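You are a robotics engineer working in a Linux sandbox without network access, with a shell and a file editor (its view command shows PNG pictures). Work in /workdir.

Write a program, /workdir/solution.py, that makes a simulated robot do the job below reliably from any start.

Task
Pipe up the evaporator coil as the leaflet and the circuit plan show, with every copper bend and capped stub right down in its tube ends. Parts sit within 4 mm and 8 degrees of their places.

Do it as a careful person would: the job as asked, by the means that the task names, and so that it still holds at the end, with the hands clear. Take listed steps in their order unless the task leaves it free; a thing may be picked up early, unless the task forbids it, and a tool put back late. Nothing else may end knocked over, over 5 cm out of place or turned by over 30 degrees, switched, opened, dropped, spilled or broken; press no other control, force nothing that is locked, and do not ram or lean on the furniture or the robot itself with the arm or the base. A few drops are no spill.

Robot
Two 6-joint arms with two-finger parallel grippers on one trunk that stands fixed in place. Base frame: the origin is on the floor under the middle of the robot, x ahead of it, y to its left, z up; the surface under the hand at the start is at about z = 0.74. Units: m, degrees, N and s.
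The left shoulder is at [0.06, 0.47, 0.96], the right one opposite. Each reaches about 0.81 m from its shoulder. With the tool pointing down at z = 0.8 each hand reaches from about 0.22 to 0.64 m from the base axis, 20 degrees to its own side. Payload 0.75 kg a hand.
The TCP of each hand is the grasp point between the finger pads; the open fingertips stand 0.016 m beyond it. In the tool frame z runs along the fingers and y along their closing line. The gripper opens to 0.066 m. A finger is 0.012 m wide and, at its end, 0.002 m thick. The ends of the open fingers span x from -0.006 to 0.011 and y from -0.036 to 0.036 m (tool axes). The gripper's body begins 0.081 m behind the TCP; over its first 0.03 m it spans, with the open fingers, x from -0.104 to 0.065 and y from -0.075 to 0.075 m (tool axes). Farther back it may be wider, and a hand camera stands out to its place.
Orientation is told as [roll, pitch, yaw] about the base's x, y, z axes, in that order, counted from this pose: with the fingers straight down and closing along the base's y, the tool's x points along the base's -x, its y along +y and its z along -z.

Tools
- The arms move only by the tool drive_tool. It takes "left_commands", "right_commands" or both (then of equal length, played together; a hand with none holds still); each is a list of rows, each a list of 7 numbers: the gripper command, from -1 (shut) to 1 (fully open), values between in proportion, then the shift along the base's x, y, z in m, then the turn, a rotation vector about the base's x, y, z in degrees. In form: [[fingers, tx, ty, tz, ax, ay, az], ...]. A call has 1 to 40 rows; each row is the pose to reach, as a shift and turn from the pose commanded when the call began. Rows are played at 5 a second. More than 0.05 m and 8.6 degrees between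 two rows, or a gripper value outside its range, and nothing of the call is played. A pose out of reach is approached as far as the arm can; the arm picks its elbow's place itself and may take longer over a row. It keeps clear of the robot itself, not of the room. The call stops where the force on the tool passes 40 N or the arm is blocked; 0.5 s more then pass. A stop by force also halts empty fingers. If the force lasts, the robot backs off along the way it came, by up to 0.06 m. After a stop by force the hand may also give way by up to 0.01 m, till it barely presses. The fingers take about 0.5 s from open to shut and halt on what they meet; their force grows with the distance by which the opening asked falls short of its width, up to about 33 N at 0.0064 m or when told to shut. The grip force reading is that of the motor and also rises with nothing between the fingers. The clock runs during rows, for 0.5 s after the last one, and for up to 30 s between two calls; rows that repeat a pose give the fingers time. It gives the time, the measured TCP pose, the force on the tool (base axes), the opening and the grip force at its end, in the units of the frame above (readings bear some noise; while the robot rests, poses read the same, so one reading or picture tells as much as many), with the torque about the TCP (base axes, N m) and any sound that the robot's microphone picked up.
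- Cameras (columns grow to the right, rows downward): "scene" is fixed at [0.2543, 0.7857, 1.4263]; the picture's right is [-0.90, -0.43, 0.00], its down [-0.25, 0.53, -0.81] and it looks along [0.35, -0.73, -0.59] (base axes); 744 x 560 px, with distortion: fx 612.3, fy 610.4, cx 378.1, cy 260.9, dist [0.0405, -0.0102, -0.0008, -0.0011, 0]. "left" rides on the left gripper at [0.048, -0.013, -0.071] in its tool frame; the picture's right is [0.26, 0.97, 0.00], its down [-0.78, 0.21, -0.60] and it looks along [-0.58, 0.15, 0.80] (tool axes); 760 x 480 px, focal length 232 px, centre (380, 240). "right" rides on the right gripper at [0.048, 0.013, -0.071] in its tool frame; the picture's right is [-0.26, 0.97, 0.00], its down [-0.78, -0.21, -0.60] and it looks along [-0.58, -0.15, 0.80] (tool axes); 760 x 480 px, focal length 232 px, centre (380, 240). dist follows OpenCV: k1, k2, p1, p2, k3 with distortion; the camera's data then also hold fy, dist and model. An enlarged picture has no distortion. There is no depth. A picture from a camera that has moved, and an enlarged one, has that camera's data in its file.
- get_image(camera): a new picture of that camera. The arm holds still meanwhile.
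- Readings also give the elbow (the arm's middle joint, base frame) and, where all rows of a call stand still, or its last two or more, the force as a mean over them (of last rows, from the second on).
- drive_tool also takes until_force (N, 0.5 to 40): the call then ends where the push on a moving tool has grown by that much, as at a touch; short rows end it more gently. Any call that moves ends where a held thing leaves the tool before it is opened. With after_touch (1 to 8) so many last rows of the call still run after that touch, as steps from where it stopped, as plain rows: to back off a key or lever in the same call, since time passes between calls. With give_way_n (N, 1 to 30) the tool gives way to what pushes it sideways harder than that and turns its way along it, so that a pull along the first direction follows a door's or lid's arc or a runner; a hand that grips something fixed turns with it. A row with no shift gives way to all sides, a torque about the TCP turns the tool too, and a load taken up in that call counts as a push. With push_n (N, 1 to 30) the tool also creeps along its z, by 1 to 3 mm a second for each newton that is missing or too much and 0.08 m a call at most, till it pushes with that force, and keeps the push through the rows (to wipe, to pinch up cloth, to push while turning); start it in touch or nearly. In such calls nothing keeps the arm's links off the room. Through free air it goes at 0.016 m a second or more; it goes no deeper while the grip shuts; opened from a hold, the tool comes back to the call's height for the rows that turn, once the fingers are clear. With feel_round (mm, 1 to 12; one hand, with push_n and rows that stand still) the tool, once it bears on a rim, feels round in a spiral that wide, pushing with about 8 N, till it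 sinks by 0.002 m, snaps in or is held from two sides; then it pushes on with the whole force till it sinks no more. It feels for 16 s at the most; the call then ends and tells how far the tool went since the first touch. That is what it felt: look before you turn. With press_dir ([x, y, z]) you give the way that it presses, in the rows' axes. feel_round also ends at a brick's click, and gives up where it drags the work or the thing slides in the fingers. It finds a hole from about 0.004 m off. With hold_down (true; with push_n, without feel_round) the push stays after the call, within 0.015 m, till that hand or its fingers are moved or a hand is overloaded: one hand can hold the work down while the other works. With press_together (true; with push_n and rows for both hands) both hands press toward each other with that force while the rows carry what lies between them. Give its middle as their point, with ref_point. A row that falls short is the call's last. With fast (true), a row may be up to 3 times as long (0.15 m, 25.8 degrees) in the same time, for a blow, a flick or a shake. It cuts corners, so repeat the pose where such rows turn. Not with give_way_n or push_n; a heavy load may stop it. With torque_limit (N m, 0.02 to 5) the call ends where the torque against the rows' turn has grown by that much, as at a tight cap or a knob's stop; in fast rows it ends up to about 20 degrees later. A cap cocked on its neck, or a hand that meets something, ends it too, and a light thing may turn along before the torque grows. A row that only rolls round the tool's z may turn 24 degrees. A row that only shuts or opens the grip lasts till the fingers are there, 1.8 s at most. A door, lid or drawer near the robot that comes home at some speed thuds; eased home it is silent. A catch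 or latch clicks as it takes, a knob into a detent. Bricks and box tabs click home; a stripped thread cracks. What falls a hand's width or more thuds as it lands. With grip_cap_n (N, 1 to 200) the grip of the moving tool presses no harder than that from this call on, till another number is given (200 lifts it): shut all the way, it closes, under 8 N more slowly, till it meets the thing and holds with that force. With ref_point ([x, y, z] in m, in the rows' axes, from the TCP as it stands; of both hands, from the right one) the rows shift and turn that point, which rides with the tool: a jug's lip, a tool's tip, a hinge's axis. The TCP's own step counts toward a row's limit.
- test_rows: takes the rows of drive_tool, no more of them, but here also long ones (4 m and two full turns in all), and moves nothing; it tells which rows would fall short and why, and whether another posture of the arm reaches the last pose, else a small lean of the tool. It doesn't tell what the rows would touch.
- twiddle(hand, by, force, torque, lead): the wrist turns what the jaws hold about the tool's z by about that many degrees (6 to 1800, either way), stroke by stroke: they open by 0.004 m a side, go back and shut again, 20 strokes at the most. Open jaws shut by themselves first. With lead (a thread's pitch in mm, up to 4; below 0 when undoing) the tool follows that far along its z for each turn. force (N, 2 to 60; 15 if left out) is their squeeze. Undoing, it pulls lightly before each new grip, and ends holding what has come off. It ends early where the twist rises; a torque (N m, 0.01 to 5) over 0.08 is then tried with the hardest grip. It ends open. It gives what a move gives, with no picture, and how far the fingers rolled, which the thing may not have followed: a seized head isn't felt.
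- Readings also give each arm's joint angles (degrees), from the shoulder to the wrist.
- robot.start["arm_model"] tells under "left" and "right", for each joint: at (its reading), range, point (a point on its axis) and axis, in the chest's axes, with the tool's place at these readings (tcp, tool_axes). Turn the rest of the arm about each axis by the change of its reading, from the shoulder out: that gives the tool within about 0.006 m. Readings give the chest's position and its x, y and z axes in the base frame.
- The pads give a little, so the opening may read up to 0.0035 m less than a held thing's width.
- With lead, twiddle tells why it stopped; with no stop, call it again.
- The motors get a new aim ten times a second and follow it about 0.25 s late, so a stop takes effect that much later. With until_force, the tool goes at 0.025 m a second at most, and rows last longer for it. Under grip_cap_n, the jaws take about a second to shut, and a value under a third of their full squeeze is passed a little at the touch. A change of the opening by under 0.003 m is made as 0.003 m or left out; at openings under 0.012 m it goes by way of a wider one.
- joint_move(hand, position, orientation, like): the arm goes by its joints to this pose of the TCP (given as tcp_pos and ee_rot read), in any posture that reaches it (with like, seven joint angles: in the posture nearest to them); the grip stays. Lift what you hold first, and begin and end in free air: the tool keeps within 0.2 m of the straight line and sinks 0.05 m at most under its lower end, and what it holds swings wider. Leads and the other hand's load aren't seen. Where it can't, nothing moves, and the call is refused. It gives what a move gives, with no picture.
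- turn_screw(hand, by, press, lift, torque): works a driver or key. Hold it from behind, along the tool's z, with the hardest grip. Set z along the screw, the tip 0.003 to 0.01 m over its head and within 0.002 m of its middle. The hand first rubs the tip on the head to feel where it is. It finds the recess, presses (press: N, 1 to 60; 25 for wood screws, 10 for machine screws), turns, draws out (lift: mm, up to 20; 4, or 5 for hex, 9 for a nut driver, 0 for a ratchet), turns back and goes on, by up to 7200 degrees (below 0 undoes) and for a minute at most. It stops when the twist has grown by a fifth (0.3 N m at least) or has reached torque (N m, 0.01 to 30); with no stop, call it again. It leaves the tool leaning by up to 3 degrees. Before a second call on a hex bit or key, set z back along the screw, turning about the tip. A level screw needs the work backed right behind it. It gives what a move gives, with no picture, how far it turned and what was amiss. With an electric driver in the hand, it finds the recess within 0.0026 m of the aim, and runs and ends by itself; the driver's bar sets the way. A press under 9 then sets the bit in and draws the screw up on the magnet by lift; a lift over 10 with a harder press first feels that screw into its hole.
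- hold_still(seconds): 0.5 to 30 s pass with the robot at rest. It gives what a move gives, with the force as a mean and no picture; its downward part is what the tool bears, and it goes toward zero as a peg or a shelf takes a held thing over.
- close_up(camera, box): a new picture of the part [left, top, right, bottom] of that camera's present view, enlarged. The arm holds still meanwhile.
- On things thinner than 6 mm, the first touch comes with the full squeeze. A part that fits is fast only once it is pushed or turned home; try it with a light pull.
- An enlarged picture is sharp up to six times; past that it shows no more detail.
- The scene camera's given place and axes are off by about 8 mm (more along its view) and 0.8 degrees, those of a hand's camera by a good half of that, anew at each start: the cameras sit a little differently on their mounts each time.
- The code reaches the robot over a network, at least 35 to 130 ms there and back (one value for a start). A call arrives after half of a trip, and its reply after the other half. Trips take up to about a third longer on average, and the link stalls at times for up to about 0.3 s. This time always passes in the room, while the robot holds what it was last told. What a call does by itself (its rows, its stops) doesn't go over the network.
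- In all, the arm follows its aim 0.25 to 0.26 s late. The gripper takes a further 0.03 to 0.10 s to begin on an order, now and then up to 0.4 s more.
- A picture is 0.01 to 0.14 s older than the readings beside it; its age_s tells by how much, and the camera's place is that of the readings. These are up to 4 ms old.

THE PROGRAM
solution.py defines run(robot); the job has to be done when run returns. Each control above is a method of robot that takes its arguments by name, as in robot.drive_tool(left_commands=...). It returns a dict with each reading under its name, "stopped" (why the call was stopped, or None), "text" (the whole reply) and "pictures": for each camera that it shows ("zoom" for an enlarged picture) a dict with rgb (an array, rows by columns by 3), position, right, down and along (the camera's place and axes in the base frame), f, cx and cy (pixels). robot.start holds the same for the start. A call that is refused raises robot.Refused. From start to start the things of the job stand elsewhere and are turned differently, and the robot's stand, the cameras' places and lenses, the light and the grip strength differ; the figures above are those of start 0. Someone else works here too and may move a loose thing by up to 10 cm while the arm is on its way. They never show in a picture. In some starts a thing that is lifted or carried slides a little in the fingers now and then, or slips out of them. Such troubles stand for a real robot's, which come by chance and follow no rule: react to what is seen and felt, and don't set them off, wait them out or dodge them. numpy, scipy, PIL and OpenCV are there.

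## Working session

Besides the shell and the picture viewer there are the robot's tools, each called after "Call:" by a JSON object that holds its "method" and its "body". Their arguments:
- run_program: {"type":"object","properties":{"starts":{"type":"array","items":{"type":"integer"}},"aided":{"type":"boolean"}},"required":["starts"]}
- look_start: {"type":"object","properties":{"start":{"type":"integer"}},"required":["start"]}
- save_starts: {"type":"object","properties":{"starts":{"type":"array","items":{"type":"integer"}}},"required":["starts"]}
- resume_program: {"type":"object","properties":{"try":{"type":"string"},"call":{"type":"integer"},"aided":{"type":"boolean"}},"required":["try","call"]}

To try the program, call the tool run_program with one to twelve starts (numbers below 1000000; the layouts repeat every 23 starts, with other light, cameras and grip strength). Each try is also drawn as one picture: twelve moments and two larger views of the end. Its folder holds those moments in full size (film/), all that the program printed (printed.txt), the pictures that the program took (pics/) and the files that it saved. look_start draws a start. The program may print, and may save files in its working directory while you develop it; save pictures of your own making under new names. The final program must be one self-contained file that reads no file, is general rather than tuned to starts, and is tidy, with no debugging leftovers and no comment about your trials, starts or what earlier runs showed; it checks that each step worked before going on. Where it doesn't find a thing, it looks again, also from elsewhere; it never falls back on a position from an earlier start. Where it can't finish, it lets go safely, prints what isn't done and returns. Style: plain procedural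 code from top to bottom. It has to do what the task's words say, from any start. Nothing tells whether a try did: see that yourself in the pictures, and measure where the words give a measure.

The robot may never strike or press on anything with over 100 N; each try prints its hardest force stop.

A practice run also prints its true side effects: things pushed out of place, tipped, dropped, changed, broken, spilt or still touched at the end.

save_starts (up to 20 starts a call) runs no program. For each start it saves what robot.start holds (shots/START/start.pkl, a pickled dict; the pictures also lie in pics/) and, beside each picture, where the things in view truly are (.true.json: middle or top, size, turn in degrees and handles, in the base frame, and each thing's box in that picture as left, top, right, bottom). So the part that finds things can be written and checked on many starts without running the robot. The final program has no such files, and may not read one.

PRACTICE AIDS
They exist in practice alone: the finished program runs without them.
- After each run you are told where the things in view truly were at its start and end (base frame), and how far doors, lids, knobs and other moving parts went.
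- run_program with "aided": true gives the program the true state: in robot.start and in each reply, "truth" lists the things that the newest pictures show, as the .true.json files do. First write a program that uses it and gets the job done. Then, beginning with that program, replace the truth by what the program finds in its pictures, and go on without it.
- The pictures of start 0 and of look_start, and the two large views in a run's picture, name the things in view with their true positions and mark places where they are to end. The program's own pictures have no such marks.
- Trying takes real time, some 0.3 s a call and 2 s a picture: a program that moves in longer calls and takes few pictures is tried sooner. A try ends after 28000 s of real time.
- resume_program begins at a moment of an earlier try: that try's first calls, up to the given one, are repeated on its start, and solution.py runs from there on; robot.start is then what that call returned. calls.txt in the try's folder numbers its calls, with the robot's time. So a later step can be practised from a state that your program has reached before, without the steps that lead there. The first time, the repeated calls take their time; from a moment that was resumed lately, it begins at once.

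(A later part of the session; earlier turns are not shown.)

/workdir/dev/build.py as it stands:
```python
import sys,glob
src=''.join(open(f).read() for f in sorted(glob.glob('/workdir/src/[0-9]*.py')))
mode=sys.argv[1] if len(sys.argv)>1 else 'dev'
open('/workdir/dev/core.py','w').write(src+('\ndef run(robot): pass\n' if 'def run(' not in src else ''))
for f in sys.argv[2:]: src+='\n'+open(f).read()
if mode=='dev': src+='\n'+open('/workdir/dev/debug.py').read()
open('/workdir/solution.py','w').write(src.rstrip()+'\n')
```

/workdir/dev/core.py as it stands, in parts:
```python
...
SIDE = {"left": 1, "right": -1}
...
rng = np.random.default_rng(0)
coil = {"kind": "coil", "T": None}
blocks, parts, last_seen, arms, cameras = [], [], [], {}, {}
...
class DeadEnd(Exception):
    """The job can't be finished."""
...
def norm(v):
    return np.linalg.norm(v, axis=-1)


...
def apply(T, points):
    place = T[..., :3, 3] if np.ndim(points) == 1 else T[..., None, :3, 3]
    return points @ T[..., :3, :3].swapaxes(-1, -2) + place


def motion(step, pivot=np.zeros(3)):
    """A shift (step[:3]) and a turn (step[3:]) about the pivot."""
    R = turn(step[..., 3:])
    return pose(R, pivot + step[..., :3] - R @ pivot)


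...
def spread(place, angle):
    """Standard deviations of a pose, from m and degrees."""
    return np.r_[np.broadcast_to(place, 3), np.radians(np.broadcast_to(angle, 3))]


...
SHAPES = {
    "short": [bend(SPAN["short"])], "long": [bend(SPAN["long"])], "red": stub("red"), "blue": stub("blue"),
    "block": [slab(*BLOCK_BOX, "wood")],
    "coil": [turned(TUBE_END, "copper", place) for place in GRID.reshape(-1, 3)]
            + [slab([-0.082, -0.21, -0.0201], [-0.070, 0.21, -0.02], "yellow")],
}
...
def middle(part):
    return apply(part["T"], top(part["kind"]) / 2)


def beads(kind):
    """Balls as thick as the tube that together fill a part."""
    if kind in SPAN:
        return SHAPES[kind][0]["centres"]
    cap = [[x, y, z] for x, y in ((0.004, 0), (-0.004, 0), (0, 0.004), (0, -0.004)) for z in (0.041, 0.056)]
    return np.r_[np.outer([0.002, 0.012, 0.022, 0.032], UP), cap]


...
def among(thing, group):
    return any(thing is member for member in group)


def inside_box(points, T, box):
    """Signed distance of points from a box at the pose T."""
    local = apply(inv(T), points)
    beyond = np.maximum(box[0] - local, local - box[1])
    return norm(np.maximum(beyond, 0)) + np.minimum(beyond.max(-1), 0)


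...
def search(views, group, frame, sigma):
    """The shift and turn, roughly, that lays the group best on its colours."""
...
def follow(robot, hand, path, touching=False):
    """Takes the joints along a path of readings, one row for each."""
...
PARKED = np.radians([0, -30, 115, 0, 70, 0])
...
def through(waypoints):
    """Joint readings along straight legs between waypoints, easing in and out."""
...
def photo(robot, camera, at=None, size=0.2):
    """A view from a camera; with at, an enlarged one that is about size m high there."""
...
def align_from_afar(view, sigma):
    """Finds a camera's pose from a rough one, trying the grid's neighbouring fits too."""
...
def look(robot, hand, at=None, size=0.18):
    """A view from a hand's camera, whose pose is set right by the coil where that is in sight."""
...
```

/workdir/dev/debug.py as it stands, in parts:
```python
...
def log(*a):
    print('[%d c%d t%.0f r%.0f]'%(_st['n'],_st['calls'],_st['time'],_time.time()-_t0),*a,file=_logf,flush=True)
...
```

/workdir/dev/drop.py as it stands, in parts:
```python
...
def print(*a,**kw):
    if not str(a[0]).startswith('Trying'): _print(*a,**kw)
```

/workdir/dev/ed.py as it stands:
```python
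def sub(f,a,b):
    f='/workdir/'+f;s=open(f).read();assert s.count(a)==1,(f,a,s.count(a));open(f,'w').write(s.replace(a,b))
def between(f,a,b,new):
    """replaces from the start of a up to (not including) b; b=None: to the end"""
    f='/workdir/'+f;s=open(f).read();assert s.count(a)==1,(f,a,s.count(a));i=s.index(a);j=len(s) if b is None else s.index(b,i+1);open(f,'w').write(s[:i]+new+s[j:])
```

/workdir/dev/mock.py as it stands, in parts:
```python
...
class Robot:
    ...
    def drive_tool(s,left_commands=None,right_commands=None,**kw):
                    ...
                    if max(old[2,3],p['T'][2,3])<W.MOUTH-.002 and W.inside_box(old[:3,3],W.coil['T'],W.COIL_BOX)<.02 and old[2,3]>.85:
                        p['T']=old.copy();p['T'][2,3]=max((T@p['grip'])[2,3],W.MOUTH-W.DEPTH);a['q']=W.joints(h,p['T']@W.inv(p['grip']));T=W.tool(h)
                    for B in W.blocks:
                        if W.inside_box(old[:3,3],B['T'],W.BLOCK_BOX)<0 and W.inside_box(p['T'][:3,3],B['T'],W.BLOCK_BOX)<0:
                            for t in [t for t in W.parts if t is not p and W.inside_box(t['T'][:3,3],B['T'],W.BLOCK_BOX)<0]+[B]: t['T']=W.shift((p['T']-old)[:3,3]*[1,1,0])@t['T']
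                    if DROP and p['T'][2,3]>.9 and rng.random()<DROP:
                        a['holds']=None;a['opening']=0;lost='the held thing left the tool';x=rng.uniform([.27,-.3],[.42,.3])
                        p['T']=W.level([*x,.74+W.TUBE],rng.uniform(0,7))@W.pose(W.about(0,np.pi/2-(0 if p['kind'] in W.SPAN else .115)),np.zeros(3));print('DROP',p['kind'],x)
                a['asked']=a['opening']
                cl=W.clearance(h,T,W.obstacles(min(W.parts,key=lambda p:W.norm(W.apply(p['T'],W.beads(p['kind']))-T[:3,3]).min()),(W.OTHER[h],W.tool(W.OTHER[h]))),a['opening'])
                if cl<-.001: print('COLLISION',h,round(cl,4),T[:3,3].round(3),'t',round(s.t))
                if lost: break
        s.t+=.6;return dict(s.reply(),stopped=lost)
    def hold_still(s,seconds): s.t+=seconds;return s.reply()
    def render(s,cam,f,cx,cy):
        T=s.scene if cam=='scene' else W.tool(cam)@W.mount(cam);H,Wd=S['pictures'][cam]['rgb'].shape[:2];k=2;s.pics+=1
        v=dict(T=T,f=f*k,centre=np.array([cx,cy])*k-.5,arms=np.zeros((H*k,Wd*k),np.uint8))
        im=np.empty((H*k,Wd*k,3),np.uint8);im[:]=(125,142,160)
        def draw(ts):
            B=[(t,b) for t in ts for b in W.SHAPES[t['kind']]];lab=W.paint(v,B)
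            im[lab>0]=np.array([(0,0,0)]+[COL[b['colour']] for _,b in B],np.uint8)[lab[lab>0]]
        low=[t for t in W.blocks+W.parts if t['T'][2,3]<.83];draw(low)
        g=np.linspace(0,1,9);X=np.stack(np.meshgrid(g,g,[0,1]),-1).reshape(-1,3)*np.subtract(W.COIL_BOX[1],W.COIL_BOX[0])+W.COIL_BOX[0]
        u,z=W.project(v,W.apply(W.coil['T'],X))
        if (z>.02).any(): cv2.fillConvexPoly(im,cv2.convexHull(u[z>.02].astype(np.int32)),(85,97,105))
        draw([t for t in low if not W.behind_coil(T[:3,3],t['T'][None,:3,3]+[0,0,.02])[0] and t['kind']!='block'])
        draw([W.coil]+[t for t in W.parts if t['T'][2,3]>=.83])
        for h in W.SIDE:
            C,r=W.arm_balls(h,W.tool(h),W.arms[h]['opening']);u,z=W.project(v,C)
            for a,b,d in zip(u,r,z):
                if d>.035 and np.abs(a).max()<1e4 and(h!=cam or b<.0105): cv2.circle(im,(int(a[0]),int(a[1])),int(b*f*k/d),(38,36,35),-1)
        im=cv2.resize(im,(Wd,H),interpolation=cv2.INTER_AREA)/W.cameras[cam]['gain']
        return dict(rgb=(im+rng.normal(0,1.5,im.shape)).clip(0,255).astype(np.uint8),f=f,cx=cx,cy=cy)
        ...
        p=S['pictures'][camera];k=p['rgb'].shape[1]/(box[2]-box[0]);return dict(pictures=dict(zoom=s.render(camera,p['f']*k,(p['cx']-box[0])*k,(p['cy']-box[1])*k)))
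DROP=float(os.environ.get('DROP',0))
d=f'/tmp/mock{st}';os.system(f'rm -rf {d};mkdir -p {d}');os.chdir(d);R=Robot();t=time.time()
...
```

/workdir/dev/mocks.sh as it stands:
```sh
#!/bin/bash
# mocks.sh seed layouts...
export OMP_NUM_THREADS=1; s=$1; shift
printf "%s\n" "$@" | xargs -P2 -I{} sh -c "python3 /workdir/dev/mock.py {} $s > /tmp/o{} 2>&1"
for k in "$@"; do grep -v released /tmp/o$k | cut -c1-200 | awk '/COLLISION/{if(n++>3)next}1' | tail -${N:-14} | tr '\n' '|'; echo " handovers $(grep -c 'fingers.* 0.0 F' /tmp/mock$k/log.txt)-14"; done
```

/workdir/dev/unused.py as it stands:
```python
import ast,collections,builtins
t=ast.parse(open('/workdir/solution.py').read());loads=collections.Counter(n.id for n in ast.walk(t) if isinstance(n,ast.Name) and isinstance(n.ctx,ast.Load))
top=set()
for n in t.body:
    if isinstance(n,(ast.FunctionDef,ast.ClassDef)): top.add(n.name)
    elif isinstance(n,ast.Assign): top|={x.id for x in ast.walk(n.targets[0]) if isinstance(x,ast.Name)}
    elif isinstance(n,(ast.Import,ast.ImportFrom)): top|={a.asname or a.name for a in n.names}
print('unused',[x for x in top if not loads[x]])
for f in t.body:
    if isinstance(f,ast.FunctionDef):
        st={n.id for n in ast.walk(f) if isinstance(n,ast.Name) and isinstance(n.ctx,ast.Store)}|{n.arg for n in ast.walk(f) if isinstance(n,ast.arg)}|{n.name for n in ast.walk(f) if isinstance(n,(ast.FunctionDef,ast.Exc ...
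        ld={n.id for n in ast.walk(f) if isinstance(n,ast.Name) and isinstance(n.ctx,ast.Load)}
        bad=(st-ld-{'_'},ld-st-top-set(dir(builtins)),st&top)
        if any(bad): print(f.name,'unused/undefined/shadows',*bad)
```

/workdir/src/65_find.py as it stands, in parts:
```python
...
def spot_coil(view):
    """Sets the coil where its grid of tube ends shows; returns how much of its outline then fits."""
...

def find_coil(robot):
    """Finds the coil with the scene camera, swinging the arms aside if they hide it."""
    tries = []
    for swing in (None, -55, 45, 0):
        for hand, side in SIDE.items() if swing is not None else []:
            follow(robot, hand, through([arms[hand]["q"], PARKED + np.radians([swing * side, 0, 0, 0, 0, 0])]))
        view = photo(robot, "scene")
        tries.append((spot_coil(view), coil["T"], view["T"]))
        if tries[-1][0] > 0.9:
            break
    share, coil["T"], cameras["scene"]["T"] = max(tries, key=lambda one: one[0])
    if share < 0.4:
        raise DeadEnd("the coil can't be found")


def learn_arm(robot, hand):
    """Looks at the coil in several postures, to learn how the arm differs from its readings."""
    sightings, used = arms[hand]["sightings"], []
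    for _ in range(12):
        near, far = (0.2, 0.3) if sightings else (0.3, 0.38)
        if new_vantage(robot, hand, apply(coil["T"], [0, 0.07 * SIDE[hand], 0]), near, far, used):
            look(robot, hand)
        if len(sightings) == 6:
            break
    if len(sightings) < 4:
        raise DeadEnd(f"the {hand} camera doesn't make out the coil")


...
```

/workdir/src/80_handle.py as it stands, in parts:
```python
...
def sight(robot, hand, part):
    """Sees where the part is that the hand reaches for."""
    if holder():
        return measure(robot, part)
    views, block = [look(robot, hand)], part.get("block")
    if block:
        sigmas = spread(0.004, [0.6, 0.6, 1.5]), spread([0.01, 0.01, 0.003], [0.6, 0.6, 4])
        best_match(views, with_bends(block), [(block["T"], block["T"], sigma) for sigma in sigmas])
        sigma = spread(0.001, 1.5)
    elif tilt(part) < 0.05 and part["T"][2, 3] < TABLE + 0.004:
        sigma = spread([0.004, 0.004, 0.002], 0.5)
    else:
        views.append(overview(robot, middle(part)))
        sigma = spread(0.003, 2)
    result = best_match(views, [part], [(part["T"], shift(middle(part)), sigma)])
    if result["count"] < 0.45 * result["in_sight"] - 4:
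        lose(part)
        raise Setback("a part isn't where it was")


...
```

```bash
cd /workdir && python3 - <<'E'
import sys
sys.path.insert(0,'dev')
from ed import sub, between
print(open('dev/ed.py').read())
s=open('dev/mock.py').read()
s=s.replace("""                a['asked']=a['opening']
""","""                a['asked']=a['opening']
                if MOVE and a['holds'] is None and T[2,3]<.92:
                    for p in W.parts:
                        if p['T'][2,3]<.76 and not p.get('met') and W.norm(W.middle(p)-T[:3,3])<.13:
                            p['met']=1
                            if rng.random()<MOVE: s.disturb(p)
""")
s=s.replace("""    def hold_still(""","""    def disturb(s,p):
        B=[B for B in W.blocks if W.inside_box(p['T'][:3,3],B['T'],W.BLOCK_BOX)<0]
        G=[t for t in W.parts if W.inside_box(t['T'][:3,3],B[0]['T'],W.BLOCK_BOX)<0]+B if B else [p]
        pts=lambda t:W.apply(t['T'],W.SHAPES['block'][0]['edge'] if t['kind']=='block' else W.beads(t['kind']))
        O=np.vstack([pts(t) for t in W.parts+W.blocks if not W.among(t,G)]);X=np.vstack([pts(t) for t in G])
        for _ in range(200):
            an=rng.uniform(0,7);d=rng.uniform(.02,.1)*np.array([np.cos(an),np.sin(an),0]);M=W.motion(np.r_[d,0,0,rng.uniform(-.15,.15)],G[-1]['T'][:3,3]);Y=W.apply(M,X)
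            if (not B or d[0]<.005) and W.inside_box(Y,W.coil['T'],W.COIL_BOX).min()>(.02 if B else .04) and W.norm(Y[::3,None]-O[::2]).min()>.03 and Y[:,0].min()>.22 and (not B or W.inside_box(O,M@B[0]['T'],W.BLOCK_BOX).min()>.02):
                for t in G: t['T']=M@t['T']
                print('MOVED',G[-1]['kind'],d.round(3));return
    def hold_still(""")
s=s.replace("""        im=cv2.resize(""","""        if cam=='scene' and os.environ.get('BLIND') and s.pics<5: im[:]=(125,142,160)
        im=cv2.resize(""")
s=s.replace("DROP=float(","MOVE=float(os.environ.get('MOVE',0));DROP=float(")
open('dev/mock.py','w').write(s)

f='src/65_find.py'
s=open(f).read()
a=s.index('def find_coil(');b=s.index('def learn_arm(')
s=s[:a]+'''def find_coil(robot):
    """Finds the coil with the scene camera, or else with a hand's. The arms swing aside between the looks."""
    for camera in ("scene", *SIDE):
        tries = []
        for swing in (None, -55, 45, 0):
            for hand, side in SIDE.items() if swing is not None else []:
                follow(robot, hand, through([arms[hand]["q"], PARKED + np.radians([swing * side, 0, 0, 0, 0, 0])]))
            view = photo(robot, camera)
            tries.append((spot_coil(view), coil["T"], view["T"]))
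            if tries[-1][0] > 0.9:
                break
        share, coil["T"], seen_from = max(tries, key=lambda one: one[0])
        if share > 0.4:
            cameras[camera]["T"] = seen_from
            return
    raise DeadEnd("the coil can't be found")


'''+s[b:]
open(f,'w').write(s)
E
python3 dev/build.py dev; (BLIND=1 N=12 timeout 560 dev/mocks.sh 12 2 &  MOVE=0.35 N=24 timeout 560 dev/mocks.sh 12 3; wait); head -40 /tmp/mock2/log.txt | cut -c1-160
```

```text
def sub(f,a,b):
    f='/workdir/'+f;s=open(f).read();assert s.count(a)==1,(f,a,s.count(a));open(f,'w').write(s.replace(a,b))
def between(f,a,b,new):
    """replaces from the start of a up to (not including) b; b=None: to the end"""
    f='/workdir/'+f;s=open(f).read();assert s.count(a)==1,(f,a,s.count(a));i=s.index(a);j=len(s) if b is None else s.index(b,i+1);open(f,'w').write(s[:i]+new+s[j:])

MOVED block [-0.02 -0.02  0.  ]|MOVED block [-0.02  0.02  0.  ]|MOVED block [-0.03 -0.09  0.  ]|Setback: a part isn't where it was.|MOVED block [-0.03  0.03  0.  ]|MOCK 3 12 seated 14 sim 1060 pics 283 real 118| handovers 14-14
Not done: the short part in the tube ends [(0, 1), (0, 2)].|Not done: the short part in the tube ends [(0, 4), (1, 4)].|Not done: the short part in the tube ends [(0, 3), (1, 3)].|Not done: the short part in the tube ends [(0, 0), (1, 0)].|Not done: the short part in the tube ends [(1, 5), (2, 5)].|Not done: the short part in the tube ends [(1, 7), (2, 7)].|Not done: the long part in the tube ends [(1, 2), (2, 3)].|Not done: the blue part in the tube ends [(2, 6)].|Not done: the red part in the tube ends [(2, 4)].|MOCK 2 12 seated 13 sim 1501 pics 378 real 200| handovers 14-14
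[0 c1 t0 r1]     match scene 1 rough 0 0.00 [ 0. -0.  0. -0. -0. -0.] sd [8. 8. 8. 1. 1. 1.]
[0 c1 t0 r1]     match scene 1 rough 0 0.00 [ 0.  0. -0. -0. -0. -0.] sd [5.  5.  5.  1.5 1.5 1.5]
[0 c1 t0 r1]     match scene 1 rough 0 0.00 [-0.  0.  0.  0. -0.  0.] sd [5.  5.  5.  1.5 1.5 1.5]
[0 c1 t0 r1]     match scene 1 rough 0 0.00 [ 0.  0.  0.  0. -0.  0.] sd [5.  5.  5.  1.5 1.5 1.5]
[0 c1 t0 r1]     match scene 1 rough 0 0.00 [-0.  0.  0. -0. -0.  0.] sd [5.  5.  5.  1.5 1.5 1.5]
[0 c1 t0 r1]     match scene 1  0 0.00 [-0.  0.  0.  0. -0. -0.] sd [5.  5.  5.  1.5 1.5 1.5]
[0 c6 t13 r2]     match scene 1 rough 0 0.00 [-0. -0. -0. -0.  0. -0.] sd [8. 8. 8. 1. 1. 1.]
[0 c6 t13 r2]     match scene 1 rough 0 0.00 [ 0.  0. -0. -0. -0. -0.] sd [5.  5.  5.  1.5 1.5 1.5]
[0 c6 t13 r2]     match scene 1 rough 0 0.00 [ 0.  0.  0. -0. -0. -0.] sd [5.  5.  5.  1.5 1.5 1.5]
[0 c6 t13 r2]     match scene 1 rough 0 0.00 [ 0. -0.  0.  0. -0. -0.] sd [5.  5.  5.  1.5 1.5 1.5]
[0 c6 t13 r2]     match scene 1 rough 0 0.00 [-0. -0. -0.  0. -0. -0.] sd [5.  5.  5.  1.5 1.5 1.5]
[0 c6 t13 r2]     match scene 1  0 0.00 [ 0.  0.  0.  0. -0. -0.] sd [5.  5.  5.  1.5 1.5 1.5]
[0 c11 t30 r3]     match scene 1 rough 0 0.00 [ 0.  0. -0. -0. -0. -0.] sd [8. 8. 8. 1. 1. 1.]
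[0 c11 t30 r3]     match scene 1 rough 0 0.00 [ 0.  0.  0. -0.  0. -0.] sd [5.  5.  5.  1.5 1.5 1.5]
[0 c11 t30 r4]     match scene 1 rough 0 0.00 [ 0.  0. -0. -0.  0.  0.] sd [5.  5.  5.  1.5 1.5 1.5]
[0 c11 t30 r4]     match scene 1 rough 0 0.00 [-0.  0.  0. -0.  0. -0.] sd [5.  5.  5.  1.5 1.5 1.5]
[0 c11 t30 r4]     match scene 1 rough 0 0.00 [ 0. -0. -0. -0.  0.  0.] sd [5.  5.  5.  1.5 1.5 1.5]
[0 c11 t30 r4]     match scene 1  0 0.00 [ 0.  0. -0. -0. -0.  0.] sd [5.  5.  5.  1.5 1.5 1.5]
[0 c14 t39 r5]     match scene 1 rough 0 0.00 [ 0. -0.  0. -0.  0. -0.] sd [8. 8. 8. 1. 1. 1.]
[0 c14 t39 r5]     match scene 1 rough 0 0.00 [ 0. -0. -0.  0. -0. -0.] sd [5.  5.  5.  1.5 1.5 1.5]
[0 c14 t39 r5]     match scene 1 rough 0 0.00 [-0.  0.  0.  0. -0.  0.] sd [5.  5.  5.  1.5 1.5 1.5]
[0 c14 t39 r5]     match scene 1 rough 0 0.00 [ 0.  0.  0.  0.  0. -0.] sd [5.  5.  5.  1.5 1.5 1.5]
[0 c14 t39 r5]     match scene 1 rough 0 0.00 [-0. -0. -0.  0. -0.  0.] sd [5.  5.  5.  1.5 1.5 1.5]
[0 c14 t39 r5]     match scene 1  0 0.00 [-0.  0.  0.  0. -0.  0.] sd [5.  5.  5.  1.5 1.5 1.5]
[0 c15 t39 r6]     match left 1 rough 848 0.70 [-30.8  35.9  29.5  -1.6  -3.4   0.4] sd [0.3  0.35 0.35 0.08 0.14 0.04]
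[0 c15 t39 r6]     match left 1 rough 478 0.51 [ 0.2 -0.3 -0.4 -0.1 -0.  -0.1] sd [0.44 0.52 0.55 0.13 0.25 0.08]
[0 c15 t39 r6]     match left 1 rough 603 0.47 [ 0.7 -0.5 -0.4 -0.1  0.1 -0.2] sd [0.48 0.54 0.51 0.11 0.24 0.08]
[0 c15 t39 r7]     match left 1 rough 852 0.82 [-0.3  0.3  0.3  0.1 -0.1  0. ] sd [0.27 0.35 0.31 0.08 0.14 0.04]
[0 c15 t39 r7]     match left 1 rough 816 0.61 [-0.   0.   0.  -0.  -0.2 -0. ] sd [0.3  0.33 0.37 0.09 0.14 0.05]
[0 c15 t39 r7]     match left 1 rough 477 0.64 [ 0.4 -0.6 -0.5 -0.1  0.1 -0.1] sd [0.4  0.51 0.5  0.13 0.25 0.08]
[0 c15 t39 r7]     match left 1 rough 603 0.50 [ 0.8 -0.8 -0.8 -0.1  0.2 -0.2] sd [0.43 0.54 0.46 0.11 0.24 0.08]
[0 c15 t39 r7]     match left 1 rough 852 1.00 [ 0. -0. -0.  0.  0. -0.] sd [0.26 0.34 0.29 0.08 0.14 0.04]
[0 c15 t39 r7]     match left 1 rough 853 0.70 [-0. -0. -0. -0. -0.  0.] sd [0.29 0.35 0.35 0.08 0.14 0.04]
[0 c15 t39 r7]     match left 1 rough 478 0.84 [ 0.3 -0.6 -0.4 -0.1  0.1 -0.1] sd [0.36 0.51 0.46 0.13 0.25 0.08]
[0 c15 t39 r8]     match left 1 rough 603 0.57 [ 0.7 -0.8 -0.7 -0.1  0.2 -0.2] sd [0.38 0.53 0.41 0.11 0.24 0.08]
[0 c15 t39 r8]     match left 1 rough 667 1.00 [ 0.2 -0.4 -0.3 -0.  -0.   0. ] sd [0.33 0.46 0.36 0.1  0.15 0.05]
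[0 c15 t39 r8]     match left 1 rough 851 0.82 [-0.  0.  0. -0.  0.  0.] sd [0.27 0.35 0.31 0.08 0.14 0.04]
[0 c15 t39 r8]     match left 1  853 1.00 [-0.  0.  0. -0.  0.  0.] sd [0.26 0.35 0.29 0.08 0.14 0.04]
[0 c16 t43 r8]   travel left [ 381.  226. 1094.] q [-39. -12. 103.   5.  57.   1.] err [-0.2  0.1  0.   0.1 -0.1 -0.1] cpu 0.1
[0 c17 t43 r8]     match left 1 rough 1427 0.98 [-18.  -12.2  32.2  -3.9  -1.9  -0.3] sd [0.17 0.13 0.24 0.08 0.13 0.06]
```

```bash
cd /workdir && python3 - <<'E'
import sys
sys.path.insert(0,'dev')
from ed import sub, between
between('src/65_find.py','def find_coil(','def learn_arm(','''def find_coil(robot):
    """Finds the coil with the scene camera, or else with a hand's. The arms swing aside between the looks."""
    for camera in ("scene", *SIDE):
        tries = []
        for swing in (None, -55, 45, 0):
            for hand, side in SIDE.items() if swing is not None else []:
                follow(robot, hand, through([arms[hand]["q"], PARKED + np.radians([swing * side, 0, 0, 0, 0, 0])]))
            view = photo(robot, camera)
            tries.append((spot_coil(view), coil["T"], view))
            if tries[-1][0] > 0.9:
                break
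        share, coil["T"], view = max(tries, key=lambda one: one[0])
        if share > 0.4:
            break
    else:
        raise DeadEnd("the coil can't be found")
    if camera != "scene":
        view = photo(robot, "scene")
        align_from_afar(view, spread(0.025, 2.5))
    cameras["scene"]["T"] = view["T"]


''')
E
python3 dev/build.py dev; (BLIND=1 N=12 timeout 560 dev/mocks.sh 12 2 &  MOVE=0.6 N=34 timeout 560 dev/mocks.sh 13 7; wait)
```

```text
MOCK 2 12 seated 13 sim 1111 pics 281 real 110| handovers 14-14
MOVED block [-0.    0.05  0.  ]|MOVED block [ 0.   -0.07  0.  ]|MOVED block [-0.07  0.05  0.  ]|MOVED block [-0.04 -0.03  0.  ]|MOVED block [-0.05  0.03  0.  ]|MOVED block [-0.04 -0.04  0.  ]|Setback: a part isn't where it was.|MOVED block [-0.01  0.02  0.  ]|Setback: a part isn't where it was.|MOVED blue [ 0.06 -0.03  0.  ]|Setback: a part isn't where it was.|Setback: the part has slid too far in the fingers.|MOVED red [-0.02  0.09  0.  ]|Setback: a part isn't where it was.|MOCK 7 13 seated 14 sim 1254 pics 312 real 135| handovers 16-14
```

```bash
cd /workdir && cat /tmp/o2; cat /tmp/o7 | cut -c1-100; grep -E "SIGHT|SETBACK in (sight|install)|PICK|match block" /tmp/mock7/log.txt | cut -c1-150 | sed -n 5,60p
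```

```text
released short [[0.6, -0.0, -12.1], [0.4, -0.0, -11.8]]
released short [[0.8, -0.3, -11.6], [0.9, -0.3, -11.7]]
released short [[-0.1, 0.0, -12.0], [-0.2, 0.0, -11.9]]
released short [[0.4, 0.0, -11.9], [0.4, -0.2, -12.1]]
released short [[0.2, 0.1, -11.7], [0.2, -0.0, -11.6]]
released short [[0.2, 0.2, -12.0], [0.2, 0.0, -11.9]]
released short [[0.1, -1.1, -11.9], [0.1, -0.5, -12.0]]
released short [[0.1, -0.5, -11.8], [0.1, -0.9, -12.1]]
released long [[0.4, -0.5, -12.2], [0.4, -0.6, -11.8]]
released long [[0.7, -0.2, -11.9], [0.7, -0.2, -12.1]]
released blue [[0.3, -0.1, -11.9]]
released blue [[0.4, -0.4, -12.0]]
released red [[1.3, 2.2, -11.9]]
released red [[-0.1, -0.1, -11.9]]
MOCK 2 12 seated 13 sim 1111 pics 281 real 110
MOVED block [-0.    0.05  0.  ]
MOVED block [ 0.   -0.07  0.  ]
MOVED block [-0.07  0.05  0.  ]
released short [[0.5, 0.3, -11.6], [0.5, 0.3, -11.7]]
MOVED block [-0.04 -0.03  0.  ]
MOVED block [-0.05  0.03  0.  ]
MOVED block [-0.04 -0.04  0.  ]
Setback: a part isn't where it was.
released short [[0.1, 0.1, -12.0], [0.3, 0.1, -12.0]]
MOVED block [-0.01  0.02  0.  ]
released short [[0.3, 0.2, -12.1], [0.2, 0.2, -11.9]]
released short [[0.5, -0.5, -12.0], [0.5, -0.7, -12.0]]
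released short [[0.7, 0.5, -11.5], [0.7, 0.5, -11.5]]
Setback: a part isn't where it was.
released short [[0.5, 0.7, -12.0], [0.5, 0.5, -12.0]]
released short [[0.1, 0.2, -12.0], [0.1, 0.0, -12.0]]
released short [[0.1, 0.8, -12.1], [0.1, 0.8, -11.9]]
released long [[0.3, -0.1, -12.2], [0.3, -0.1, -11.8]]
released long [[0.7, 0.4, -12.0], [0.7, 0.4, -12.0]]
MOVED blue [ 0.06 -0.03  0.  ]
Setback: a part isn't where it was.
Setback: the part has slid too far in the fingers.
released blue [[-232.9, -16.7, -129.1]]
released blue [[0.6, 0.3, -12.0]]
released blue [[0.3, 0.5, -12.0]]
MOVED red [-0.02  0.09  0.  ]
Setback: a part isn't where it was.
released red [[0.6, 0.5, -12.0]]
released red [[-0.1, -0.1, -12.0]]
MOCK 7 13 seated 14 sim 1254 pics 312 real 135
[0 c50 t120 r11]     match block 2  1156 1.00 [-0.   0.8 -0.2  0.1  0.  -0. ] sd [0.31 0.44 0.48 0.12 0.18 0.06]
[0 c50 t120 r11]     match block 2  1157 1.00 [ 0.   0.1  0.1  0.1  0.  -0. ] sd [0.31 0.45 0.48 0.12 0.18 0.06]
[0 c50 t120 r13] PICK short [540. 340. 748.] [(0, 1), (0, 2)] 2.5 left [15.  2. 48.] [-0.62 -0.5  -0.61] [-0.2   0.85 -0.49] cpu 1.4
[0 c54 t130 r13]     match block 1  48 0.12 [-4.3 -0.7 -1.3  0.5  0.   1.1] sd [0.44 0.39 0.39 0.17 0.46 0.22]
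[0 c54 t130 r13]     match block 1 rough 403 1.00 [-15.2  -1.8  -2.2  -0.1  -0.3  -4.5] sd [0.1  0.14 0.13 0.05 0.15 0.05]
[0 c54 t130 r13]  SIGHT 76 1.00 [539.5 331.  746.3] tilt 0.3 cpu 0.3
[0 c56 t132 r13]     match block 1  6 0.02 [ 0.2 -0.5  0.6  0.2  0.  -0.1] sd [1.5  0.42 0.62 0.49 0.6  0.67]
[0 c56 t132 r13]     match block 1 rough 220 0.76 [24.2 27.4  0.5  0.2  0.1  0.6] sd [0.11 0.18 0.14 0.09 0.19 0.07]
[0 c56 t132 r13]     match block 1 rough 218 0.75 [24.2 27.5  0.6  0.2  0.   0.6] sd [0.11 0.17 0.14 0.09 0.19 0.07]
[0 c56 t132 r14]  SIGHT 32 1.00 [521.9 362.  746.8] tilt 0.1 cpu 0.4
[0 c58 t134 r14]     match block 1  259 0.78 [ 0.   0.2 -0.3 -0.1  0.1 -0.1] sd [0.09 0.16 0.11 0.07 0.15 0.05]
[0 c58 t134 r14]     match block 1 rough 259 0.78 [ 0.   0.2 -0.3 -0.1  0.1 -0.1] sd [0.09 0.16 0.1  0.07 0.15 0.05]
[0 c58 t134 r14]     match block 1 rough 259 0.78 [ 0.   0.2 -0.3 -0.1  0.1 -0.1] sd [0.09 0.16 0.11 0.07 0.15 0.05]
[0 c58 t134 r14]  SIGHT 71 1.00 [521.8 362.  746.3] tilt 0.4 cpu 0.4
[1 c93 t178 r19] PICK short [ 560. -415.  750.] [(0, 5), (0, 6)] 1.7 right [-15.   2.  49.] [ 0.54 -0.44 -0.72] [-0.17 -0.89  0.42] cpu 1.1
[1 c99 t197 r19]     match block 1  3 0.01 [-1.6  1.1  2.4 -0.  -0.  -0.6] sd [0.89 1.67 2.15 0.59 0.6  1.4 ]
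[1 c99 t197 r19]     match block 1 rough 7 0.01 [-4.7 -9.9  4.8  0.3 -0.   1.4] sd [0.58 1.35 1.43 0.56 0.6  0.51]
[1 c99 t197 r19]     match block 1 rough 50 0.11 [-22.4  -9.1   7.7   1.    0.2   0.8] sd [0.5  0.64 0.7  0.41 0.57 0.28]
[1 c99 t197 r19] SETBACK in sight a part isn't where it was
[1 c99 t197 r19] SETBACK in install a part isn't where it was
[1 c108 t217 r21]     match block 3 rough 226 0.81 [-3.7 -0.5  0.6 -0.1  0.1 -1.6] sd [0.33 0.7  0.48 0.15 0.17 0.09]
[1 c108 t217 r22]     match block 3  1264 0.99 [-0.2 -0.2 -0.6  0.   0.  -0. ] sd [0.3  0.31 0.33 0.07 0.15 0.06]
[1 c108 t217 r22]     match block 3  1263 0.99 [-0. -0. -0. -0.  0.  0.] sd [0.3  0.31 0.33 0.07 0.15 0.06]
[1 c108 t217 r24] PICK short [ 426. -455.  747.] [(0, 5), (0, 6)] 1.9 right [11. -3. 52.] [-0.65  0.43 -0.63] [-0.18 -0.89 -0.43] cpu 1.5
[1 c110 t220 r24]     match block 1  221 1.00 [-0.9  0.6 -0.5  0.2 -0.1 -0. ] sd [0.3  0.07 0.11 0.09 0.56 0.06]
[1 c110 t220 r24]  SIGHT 65 1.00 [ 426.3 -454.4  747.4] tilt 0.2 cpu 0.1
[1 c112 t222 r24]     match block 1  154 1.00 [ 0.2  0.1 -0.2  0.1 -0.  -0. ] sd [0.3  0.08 0.11 0.13 0.56 0.07]
[1 c112 t222 r24]  SIGHT 65 1.00 [ 426.5 -453.6  747.5] tilt 0.3 cpu 0.1
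[1 c114 t223 r24]     match block 1  135 1.00 [ 0.4 -0.2 -0.2 -0.1  0.  -0.1] sd [0.3  0.07 0.08 0.1  0.56 0.08]
[1 c114 t223 r24]  SIGHT 62 1.00 [ 426.7 -453.   747.1] tilt 0.3 cpu 0.1
[2 c149 t269 r28] PICK short [569. 345. 746.] [(2, 1), (2, 2)] 0.9 left [13.  0. 47.] [-0.53 -0.2  -0.82] [-0.08  0.98 -0.19] cpu 1.0
[2 c154 t287 r29]     match block 1  4 0.01 [-1.  -4.6 -4.9 -0.2 -0.1 -0.4] sd [0.67 0.54 1.19 0.58 0.6  0.33]
[2 c154 t287 r29]     match block 1 rough 176 0.66 [18.3 20.4  0.8  0.2  0.2  7.5] sd [0.11 0.14 0.18 0.13 0.27 0.09]
[2 c154 t287 r29]     match block 1 rough 176 0.66 [18.3 20.4  0.9  0.1  0.2  7.5] sd [0.11 0.14 0.18 0.13 0.27 0.09]
[2 c154 t287 r29]  SIGHT 49 1.00 [556.  365.5 747.6] tilt 1.4 cpu 0.4
[2 c156 t289 r29]     match block 1  242 0.67 [ 0.1  0.6 -0.1  0.1 -0.  -0. ] sd [0.12 0.16 0.19 0.12 0.2  0.07]
[2 c156 t289 r29]     match block 1 rough 242 0.67 [ 0.1  0.6 -0.1  0.1 -0.   0. ] sd [0.12 0.16 0.19 0.13 0.2  0.08]
[2 c156 t289 r29]     match block 1 rough 242 0.67 [ 0.1  0.6 -0.1  0.1 -0.   0. ] sd [0.12 0.16 0.19 0.13 0.2  0.08]
[2 c156 t289 r29]  SIGHT 58 1.00 [555.  366.  747.6] tilt 0.6 cpu 0.4
[2 c158 t291 r29]     match block 1  228 0.70 [-0.1  0.2 -0.3 -0.1  0.   0.1] sd [0.08 0.1  0.12 0.08 0.18 0.06]
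[2 c158 t291 r30]     match block 1 rough 228 0.70 [-0.1  0.2 -0.3 -0.1  0.   0.1] sd [0.08 0.1  0.12 0.08 0.18 0.06]
[2 c158 t291 r30]     match block 1 rough 228 0.70 [-0.1  0.2 -0.3 -0.   0.   0.1] sd [0.08 0.1  0.12 0.08 0.18 0.06]
[2 c158 t291 r30]  SIGHT 55 1.00 [554.6 366.  747.1] tilt 0.5 cpu 0.4
[3 c192 t332 r36] PICK short [603. 356. 746.] [(0, 4), (1, 4)] 9.7 left [24.  1. 39.] [-0.4  -0.19 -0.9 ] [-0.18  0.98 -0.12] cpu 2.5
[3 c197 t348 r36]     match block 1  186 0.67 [-0.2 -0.6  0.8 -0.2 -0.2  0.1] sd [0.11 0.12 0.19 0.13 0.23 0.09]
[3 c197 t348 r37]     match block 1 rough 185 0.67 [-0.2 -0.6  0.8 -0.2 -0.3  0.1] sd [0.11 0.12 0.19 0.13 0.23 0.09]
[3 c197 t348 r37]     match block 1 rough 184 0.67 [-0.2 -0.6  0.8 -0.2 -0.2  0.1] sd [0.11 0.12 0.19 0.13 0.23 0.09]
[3 c197 t348 r37]  SIGHT 63 0.97 [603.5 355.6 747.8] tilt 0.5 cpu 0.4
[3 c199 t350 r37]     match block 1  185 0.70 [ 0.   0.1 -0.2 -0.1 -0.  -0.1] sd [0.12 0.14 0.21 0.16 0.22 0.1 ]
[3 c199 t350 r37]     match block 1 rough 185 0.70 [ 0.   0.1 -0.2 -0.1  0.  -0.1] sd [0.12 0.14 0.21 0.16 0.22 0.1 ]
[3 c199 t350 r37]     match block 1 rough 185 0.70 [ 0.1  0.1 -0.2 -0.1 -0.  -0.1] sd [0.13 0.14 0.21 0.16 0.22 0.1 ]
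[3 c199 t350 r37]  SIGHT 66 0.99 [603.7 355.5 748.1] tilt 0.4 cpu 0.4
[3 c201 t352 r37]     match block 1  192 0.73 [ 0.4  0.1 -0.6  0.1 -0.1  0. ] sd [0.08 0.09 0.13 0.1  0.2  0.08]
[3 c201 t352 r37]     match block 1 rough 192 0.73 [ 0.4  0.1 -0.6  0.1 -0.1  0. ] sd [0.08 0.09 0.13 0.09 0.2  0.08]
[3 c201 t352 r37]     match block 1 rough 192 0.73 [ 0.4  0.1 -0.6  0.1 -0.1  0. ] sd [0.08 0.09 0.13 0.1  0.2  0.08]
[3 c201 t352 r38]  SIGHT 71 1.00 [603.4 356.1 747.5] tilt 0.4 cpu 0.4
```

```bash
cd /workdir && python3 - <<'E'
import glob,re,numpy as np
R=[]
for f in sorted(glob.glob('runs/01[567]_*/log.txt')):
    L=open(f).read().split('\n');cur=[];n=0
    for l in L:
        m=re.search(r'match block 1 (rough)? ?(\d+) ([\d.]+) \[(.*?)\]',l)
        if m: cur.append((int(m[2]),float(m[3]),np.linalg.norm([float(x) for x in m[4].split()[:3]])))
        if 'PICK' in l: n=0
        if 'SIGHT' in l and cur:
            b=max(cur,key=lambda c:c[0]*(1.5-.5/max(c[1],.05)));R.append((*b,n,f[5:17],l[:90]));cur=[];n+=1
A=np.array([r[:4] for r in R]);print(len(A))
for n in range(3):
    B=A[A[:,3]==n];print(n,'count',np.percentile(B[:,0],[0,5,50]),'share',np.percentile(B[:,1],[0,1,5,25,50]),'shift',np.percentile(B[:,2],[50,95,99,100]).round(1))
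for r in sorted(R,key=lambda r:r[1])[:8]: print(r)
for r in sorted(R,key=lambda r:-r[2])[:5]: print(r)
E
```

```text
720
0 count [ 49.   77.9 264.5] share [0.77   0.7978 0.87   0.93   0.96  ] shift [ 1.   2.9  7.2 14.1]
1 count [ 47.  66. 242.] share [0.77   0.8039 0.8695 0.94   0.96  ] shift [0.4 0.9 1.7 2.2]
2 count [ 44.   58.9 213. ] share [0.69   0.8378 0.88   0.93   0.96  ] shift [0.4 0.9 1.4 2.7]
(148, 0.69, np.float64(0.24494897427831783), 2, '017_start115', '[6 c349 t635 r1055]  SIGHT 51 0.93 [ 499.1 -356.2  749.4] tilt 0.2 cpu 0.4')
(85, 0.77, np.float64(2.3409399821439254), 0, '016_start21/', '[5 c288 t499 r1141]  SIGHT 60 0.86 [684.3 329.9 746.8] tilt 0.3 cpu 0.2')
(208, 0.77, np.float64(0.31622776601683794), 1, '017_start115', '[6 c347 t633 r1052]  SIGHT 54 0.96 [ 498.7 -356.3  749.4] tilt 0.2 cpu 0.4')
(103, 0.78, np.float64(1.1445523142259597), 0, '017_start115', '[5 c300 t551 r907]  SIGHT 44 0.72 [665.7 292.6 748.7] tilt 0.4 cpu 0.3')
(206, 0.79, np.float64(0.37416573867739417), 0, '015_start12/', '[8 c442 t762 r1412]  SIGHT 92 0.94 [ 633.9 -371.7  749.1] tilt 0.4 cpu 0.3')
(168, 0.79, np.float64(0.5099019513592785), 2, '017_start100', '[6 c402 t741 r1254]  SIGHT 52 0.96 [ 535.6 -392.5  748.7] tilt 0.4 cpu 0.4')
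(118, 0.8, np.float64(0.30000000000000004), 1, '015_start14/', '[4 c390 t728 r1459]  SIGHT 49 0.75 [704.8 280.6 748.3] tilt 0.4 cpu 0.2')
(95, 0.8, np.float64(0.5), 1, '017_start100', '[9 c542 t979 r1673]  SIGHT 72 0.91 [ 683.9 -410.   748.3] tilt 0.3 cpu 0.3')
(382, 0.98, np.float64(14.141074923781431), 0, '016_start10/', '[2 c174 t371 r835]  SIGHT 54 0.92 [594.4 216.  748.5] tilt 0.4 cpu 0.3')
(355, 0.93, np.float64(9.327915093953203), 0, '016_start37/', '[2 c201 t406 r917]  SIGHT 46 0.88 [613.8 295.  747.8] tilt 1.1 cpu 0.3')
(346, 0.88, np.float64(7.782030583337488), 0, '015_start14/', '[2 c285 t563 r1111]  SIGHT 51 0.91 [601.5 286.4 749.2] tilt 1.4 cpu 0.1')
(347, 0.92, np.float64(6.3921827257987545), 0, '015_start18/', '[2 c139 t288 r471]  SIGHT 51 0.81 [604.1 250.  748.5] tilt 0.6 cpu 0.1')
(158, 0.81, np.float64(4.830113870293329), 0, '017_start101', '[0 c55 t155 r184]  SIGHT 45 0.90 [585.7 227.2 746.6] tilt 1.6 cpu 0.3')
```

```bash
cd /workdir && python3 - <<'E'
import sys
sys.path.insert(0,'dev')
from ed import sub, between
f='src/80_handle.py'
sub(f,'views, block = [look(robot, hand)], part.get("block")','views, block, expected = [look(robot, hand)], part.get("block"), middle(part)')
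sub(f,'if result["count"] < 0.45 * result["in_sight"] - 4:','if result["count"] < 0.45 * result["in_sight"] - 4 or norm(middle(part) - expected) > 0.018:')
E
python3 dev/build.py dev; MOVE=0.5 N=34 timeout 570 dev/mocks.sh 13 7 0 6 8
```

```text
MOVED block [-0.    0.05  0.  ]|MOVED block [ 0.   -0.07  0.  ]|MOVED block [-0.07  0.05  0.  ]|Setback: a part isn't where it was.|MOVED block [-0.09 -0.01  0.  ]|MOVED block [-0.08  0.03  0.  ]|MOVED block [-0.02 -0.02  0.  ]|MOVED block [-0.01 -0.03  0.  ]|Setback: a part isn't where it was.|MOVED block [-0.05  0.02  0.  ]|Setback: a part isn't where it was.|Setback: a part isn't where it was.|Setback: a part isn't where it was.|Setback: the part has slid too far in the fingers.|MOCK 7 13 seated 14 sim 1403 pics 339 real 159| handovers 18-14
MOVED block [-0.07 -0.    0.  ]|MOVED block [-0.07 -0.01  0.  ]|MOVED block [-0.03 -0.    0.  ]|MOVED block [ 0.   -0.02  0.  ]|MOVED block [-0.02  0.01  0.  ]|MOVED blue [ 0.03 -0.01  0.  ]|MOVED block [-0.07  0.02  0.  ]|MOVED block [-0.06 -0.05  0.  ]|Setback: a part isn't where it was.|MOVED red [-0.04 -0.06  0.  ]|Setback: a part isn't where it was.|MOCK 0 13 seated 14 sim 1156 pics 291 real 134| handovers 14-14
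MOVED block [-0.07  0.06  0.  ]|Setback: a part isn't where it was.|MOVED block [-0.03 -0.01  0.  ]|MOVED block [-0.05 -0.08  0.  ]|Setback: a part isn't where it was.|MOVED blue [-0.07 -0.06  0.  ]|MOVED block [-0.04  0.04  0.  ]|Setback: a part isn't where it was.|MOVED blue [-0.01  0.1   0.  ]|Setback: a part isn't where it was.|MOVED red [ 0.01 -0.04  0.  ]|Setback: a part isn't where it was.|MOCK 6 13 seated 14 sim 1197 pics 302 real 126| handovers 15-14
MOVED block [-0.06 -0.01  0.  ]|MOVED block [-0.06 -0.03  0.  ]|MOVED block [-0.09 -0.03  0.  ]|Setback: a part isn't where it was.|MOVED blue [0.02 0.02 0.  ]|Setback: a part isn't where it was.|Setback: a part isn't where it was.|MOCK 8 13 seated 14 sim 1273 pics 325 real 129| handovers 17-14
```

```bash
cd /workdir && cp -r src bak/src5 && python3 dev/build.py final && python3 dev/unused.py && awk 'length>120' solution.py | wc -l; grep -nE "open\(|pickle|imwrite|print\(|truth|start [0-9]|trial" solution.py; md5sum solution.py; OMP_NUM_THREADS=1 python3 dev/mock.py 10 14 | tail -2
```

```text
unused ['run']
0
943:            trial = dict(view, T=shift(coil["T"][:3, :3] @ [row * PITCH, column * PITCH, 0]) @ start)
944:            result = align(trial, frame, fine, rough=True)
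946:                best, view["T"] = result, trial["T"]
953:    """Takes the pose of a view from the hand's camera as the truth about the hand."""
1787:            print(f"Setback: {trouble}.")
1830:        print(f"Giving up: {trouble}.")
1834:        print(f"The hands aren't clear: {trouble}.")
1836:        print(f"Not done: the {kind} part in the tube ends {ends}.")
974bf7854bdc999a8065b4eda7d476c4  solution.py
released red [[0.5, 0.0, -12.0]]
MOCK 10 14 seated 14 sim 1118 pics 294 real 105
```

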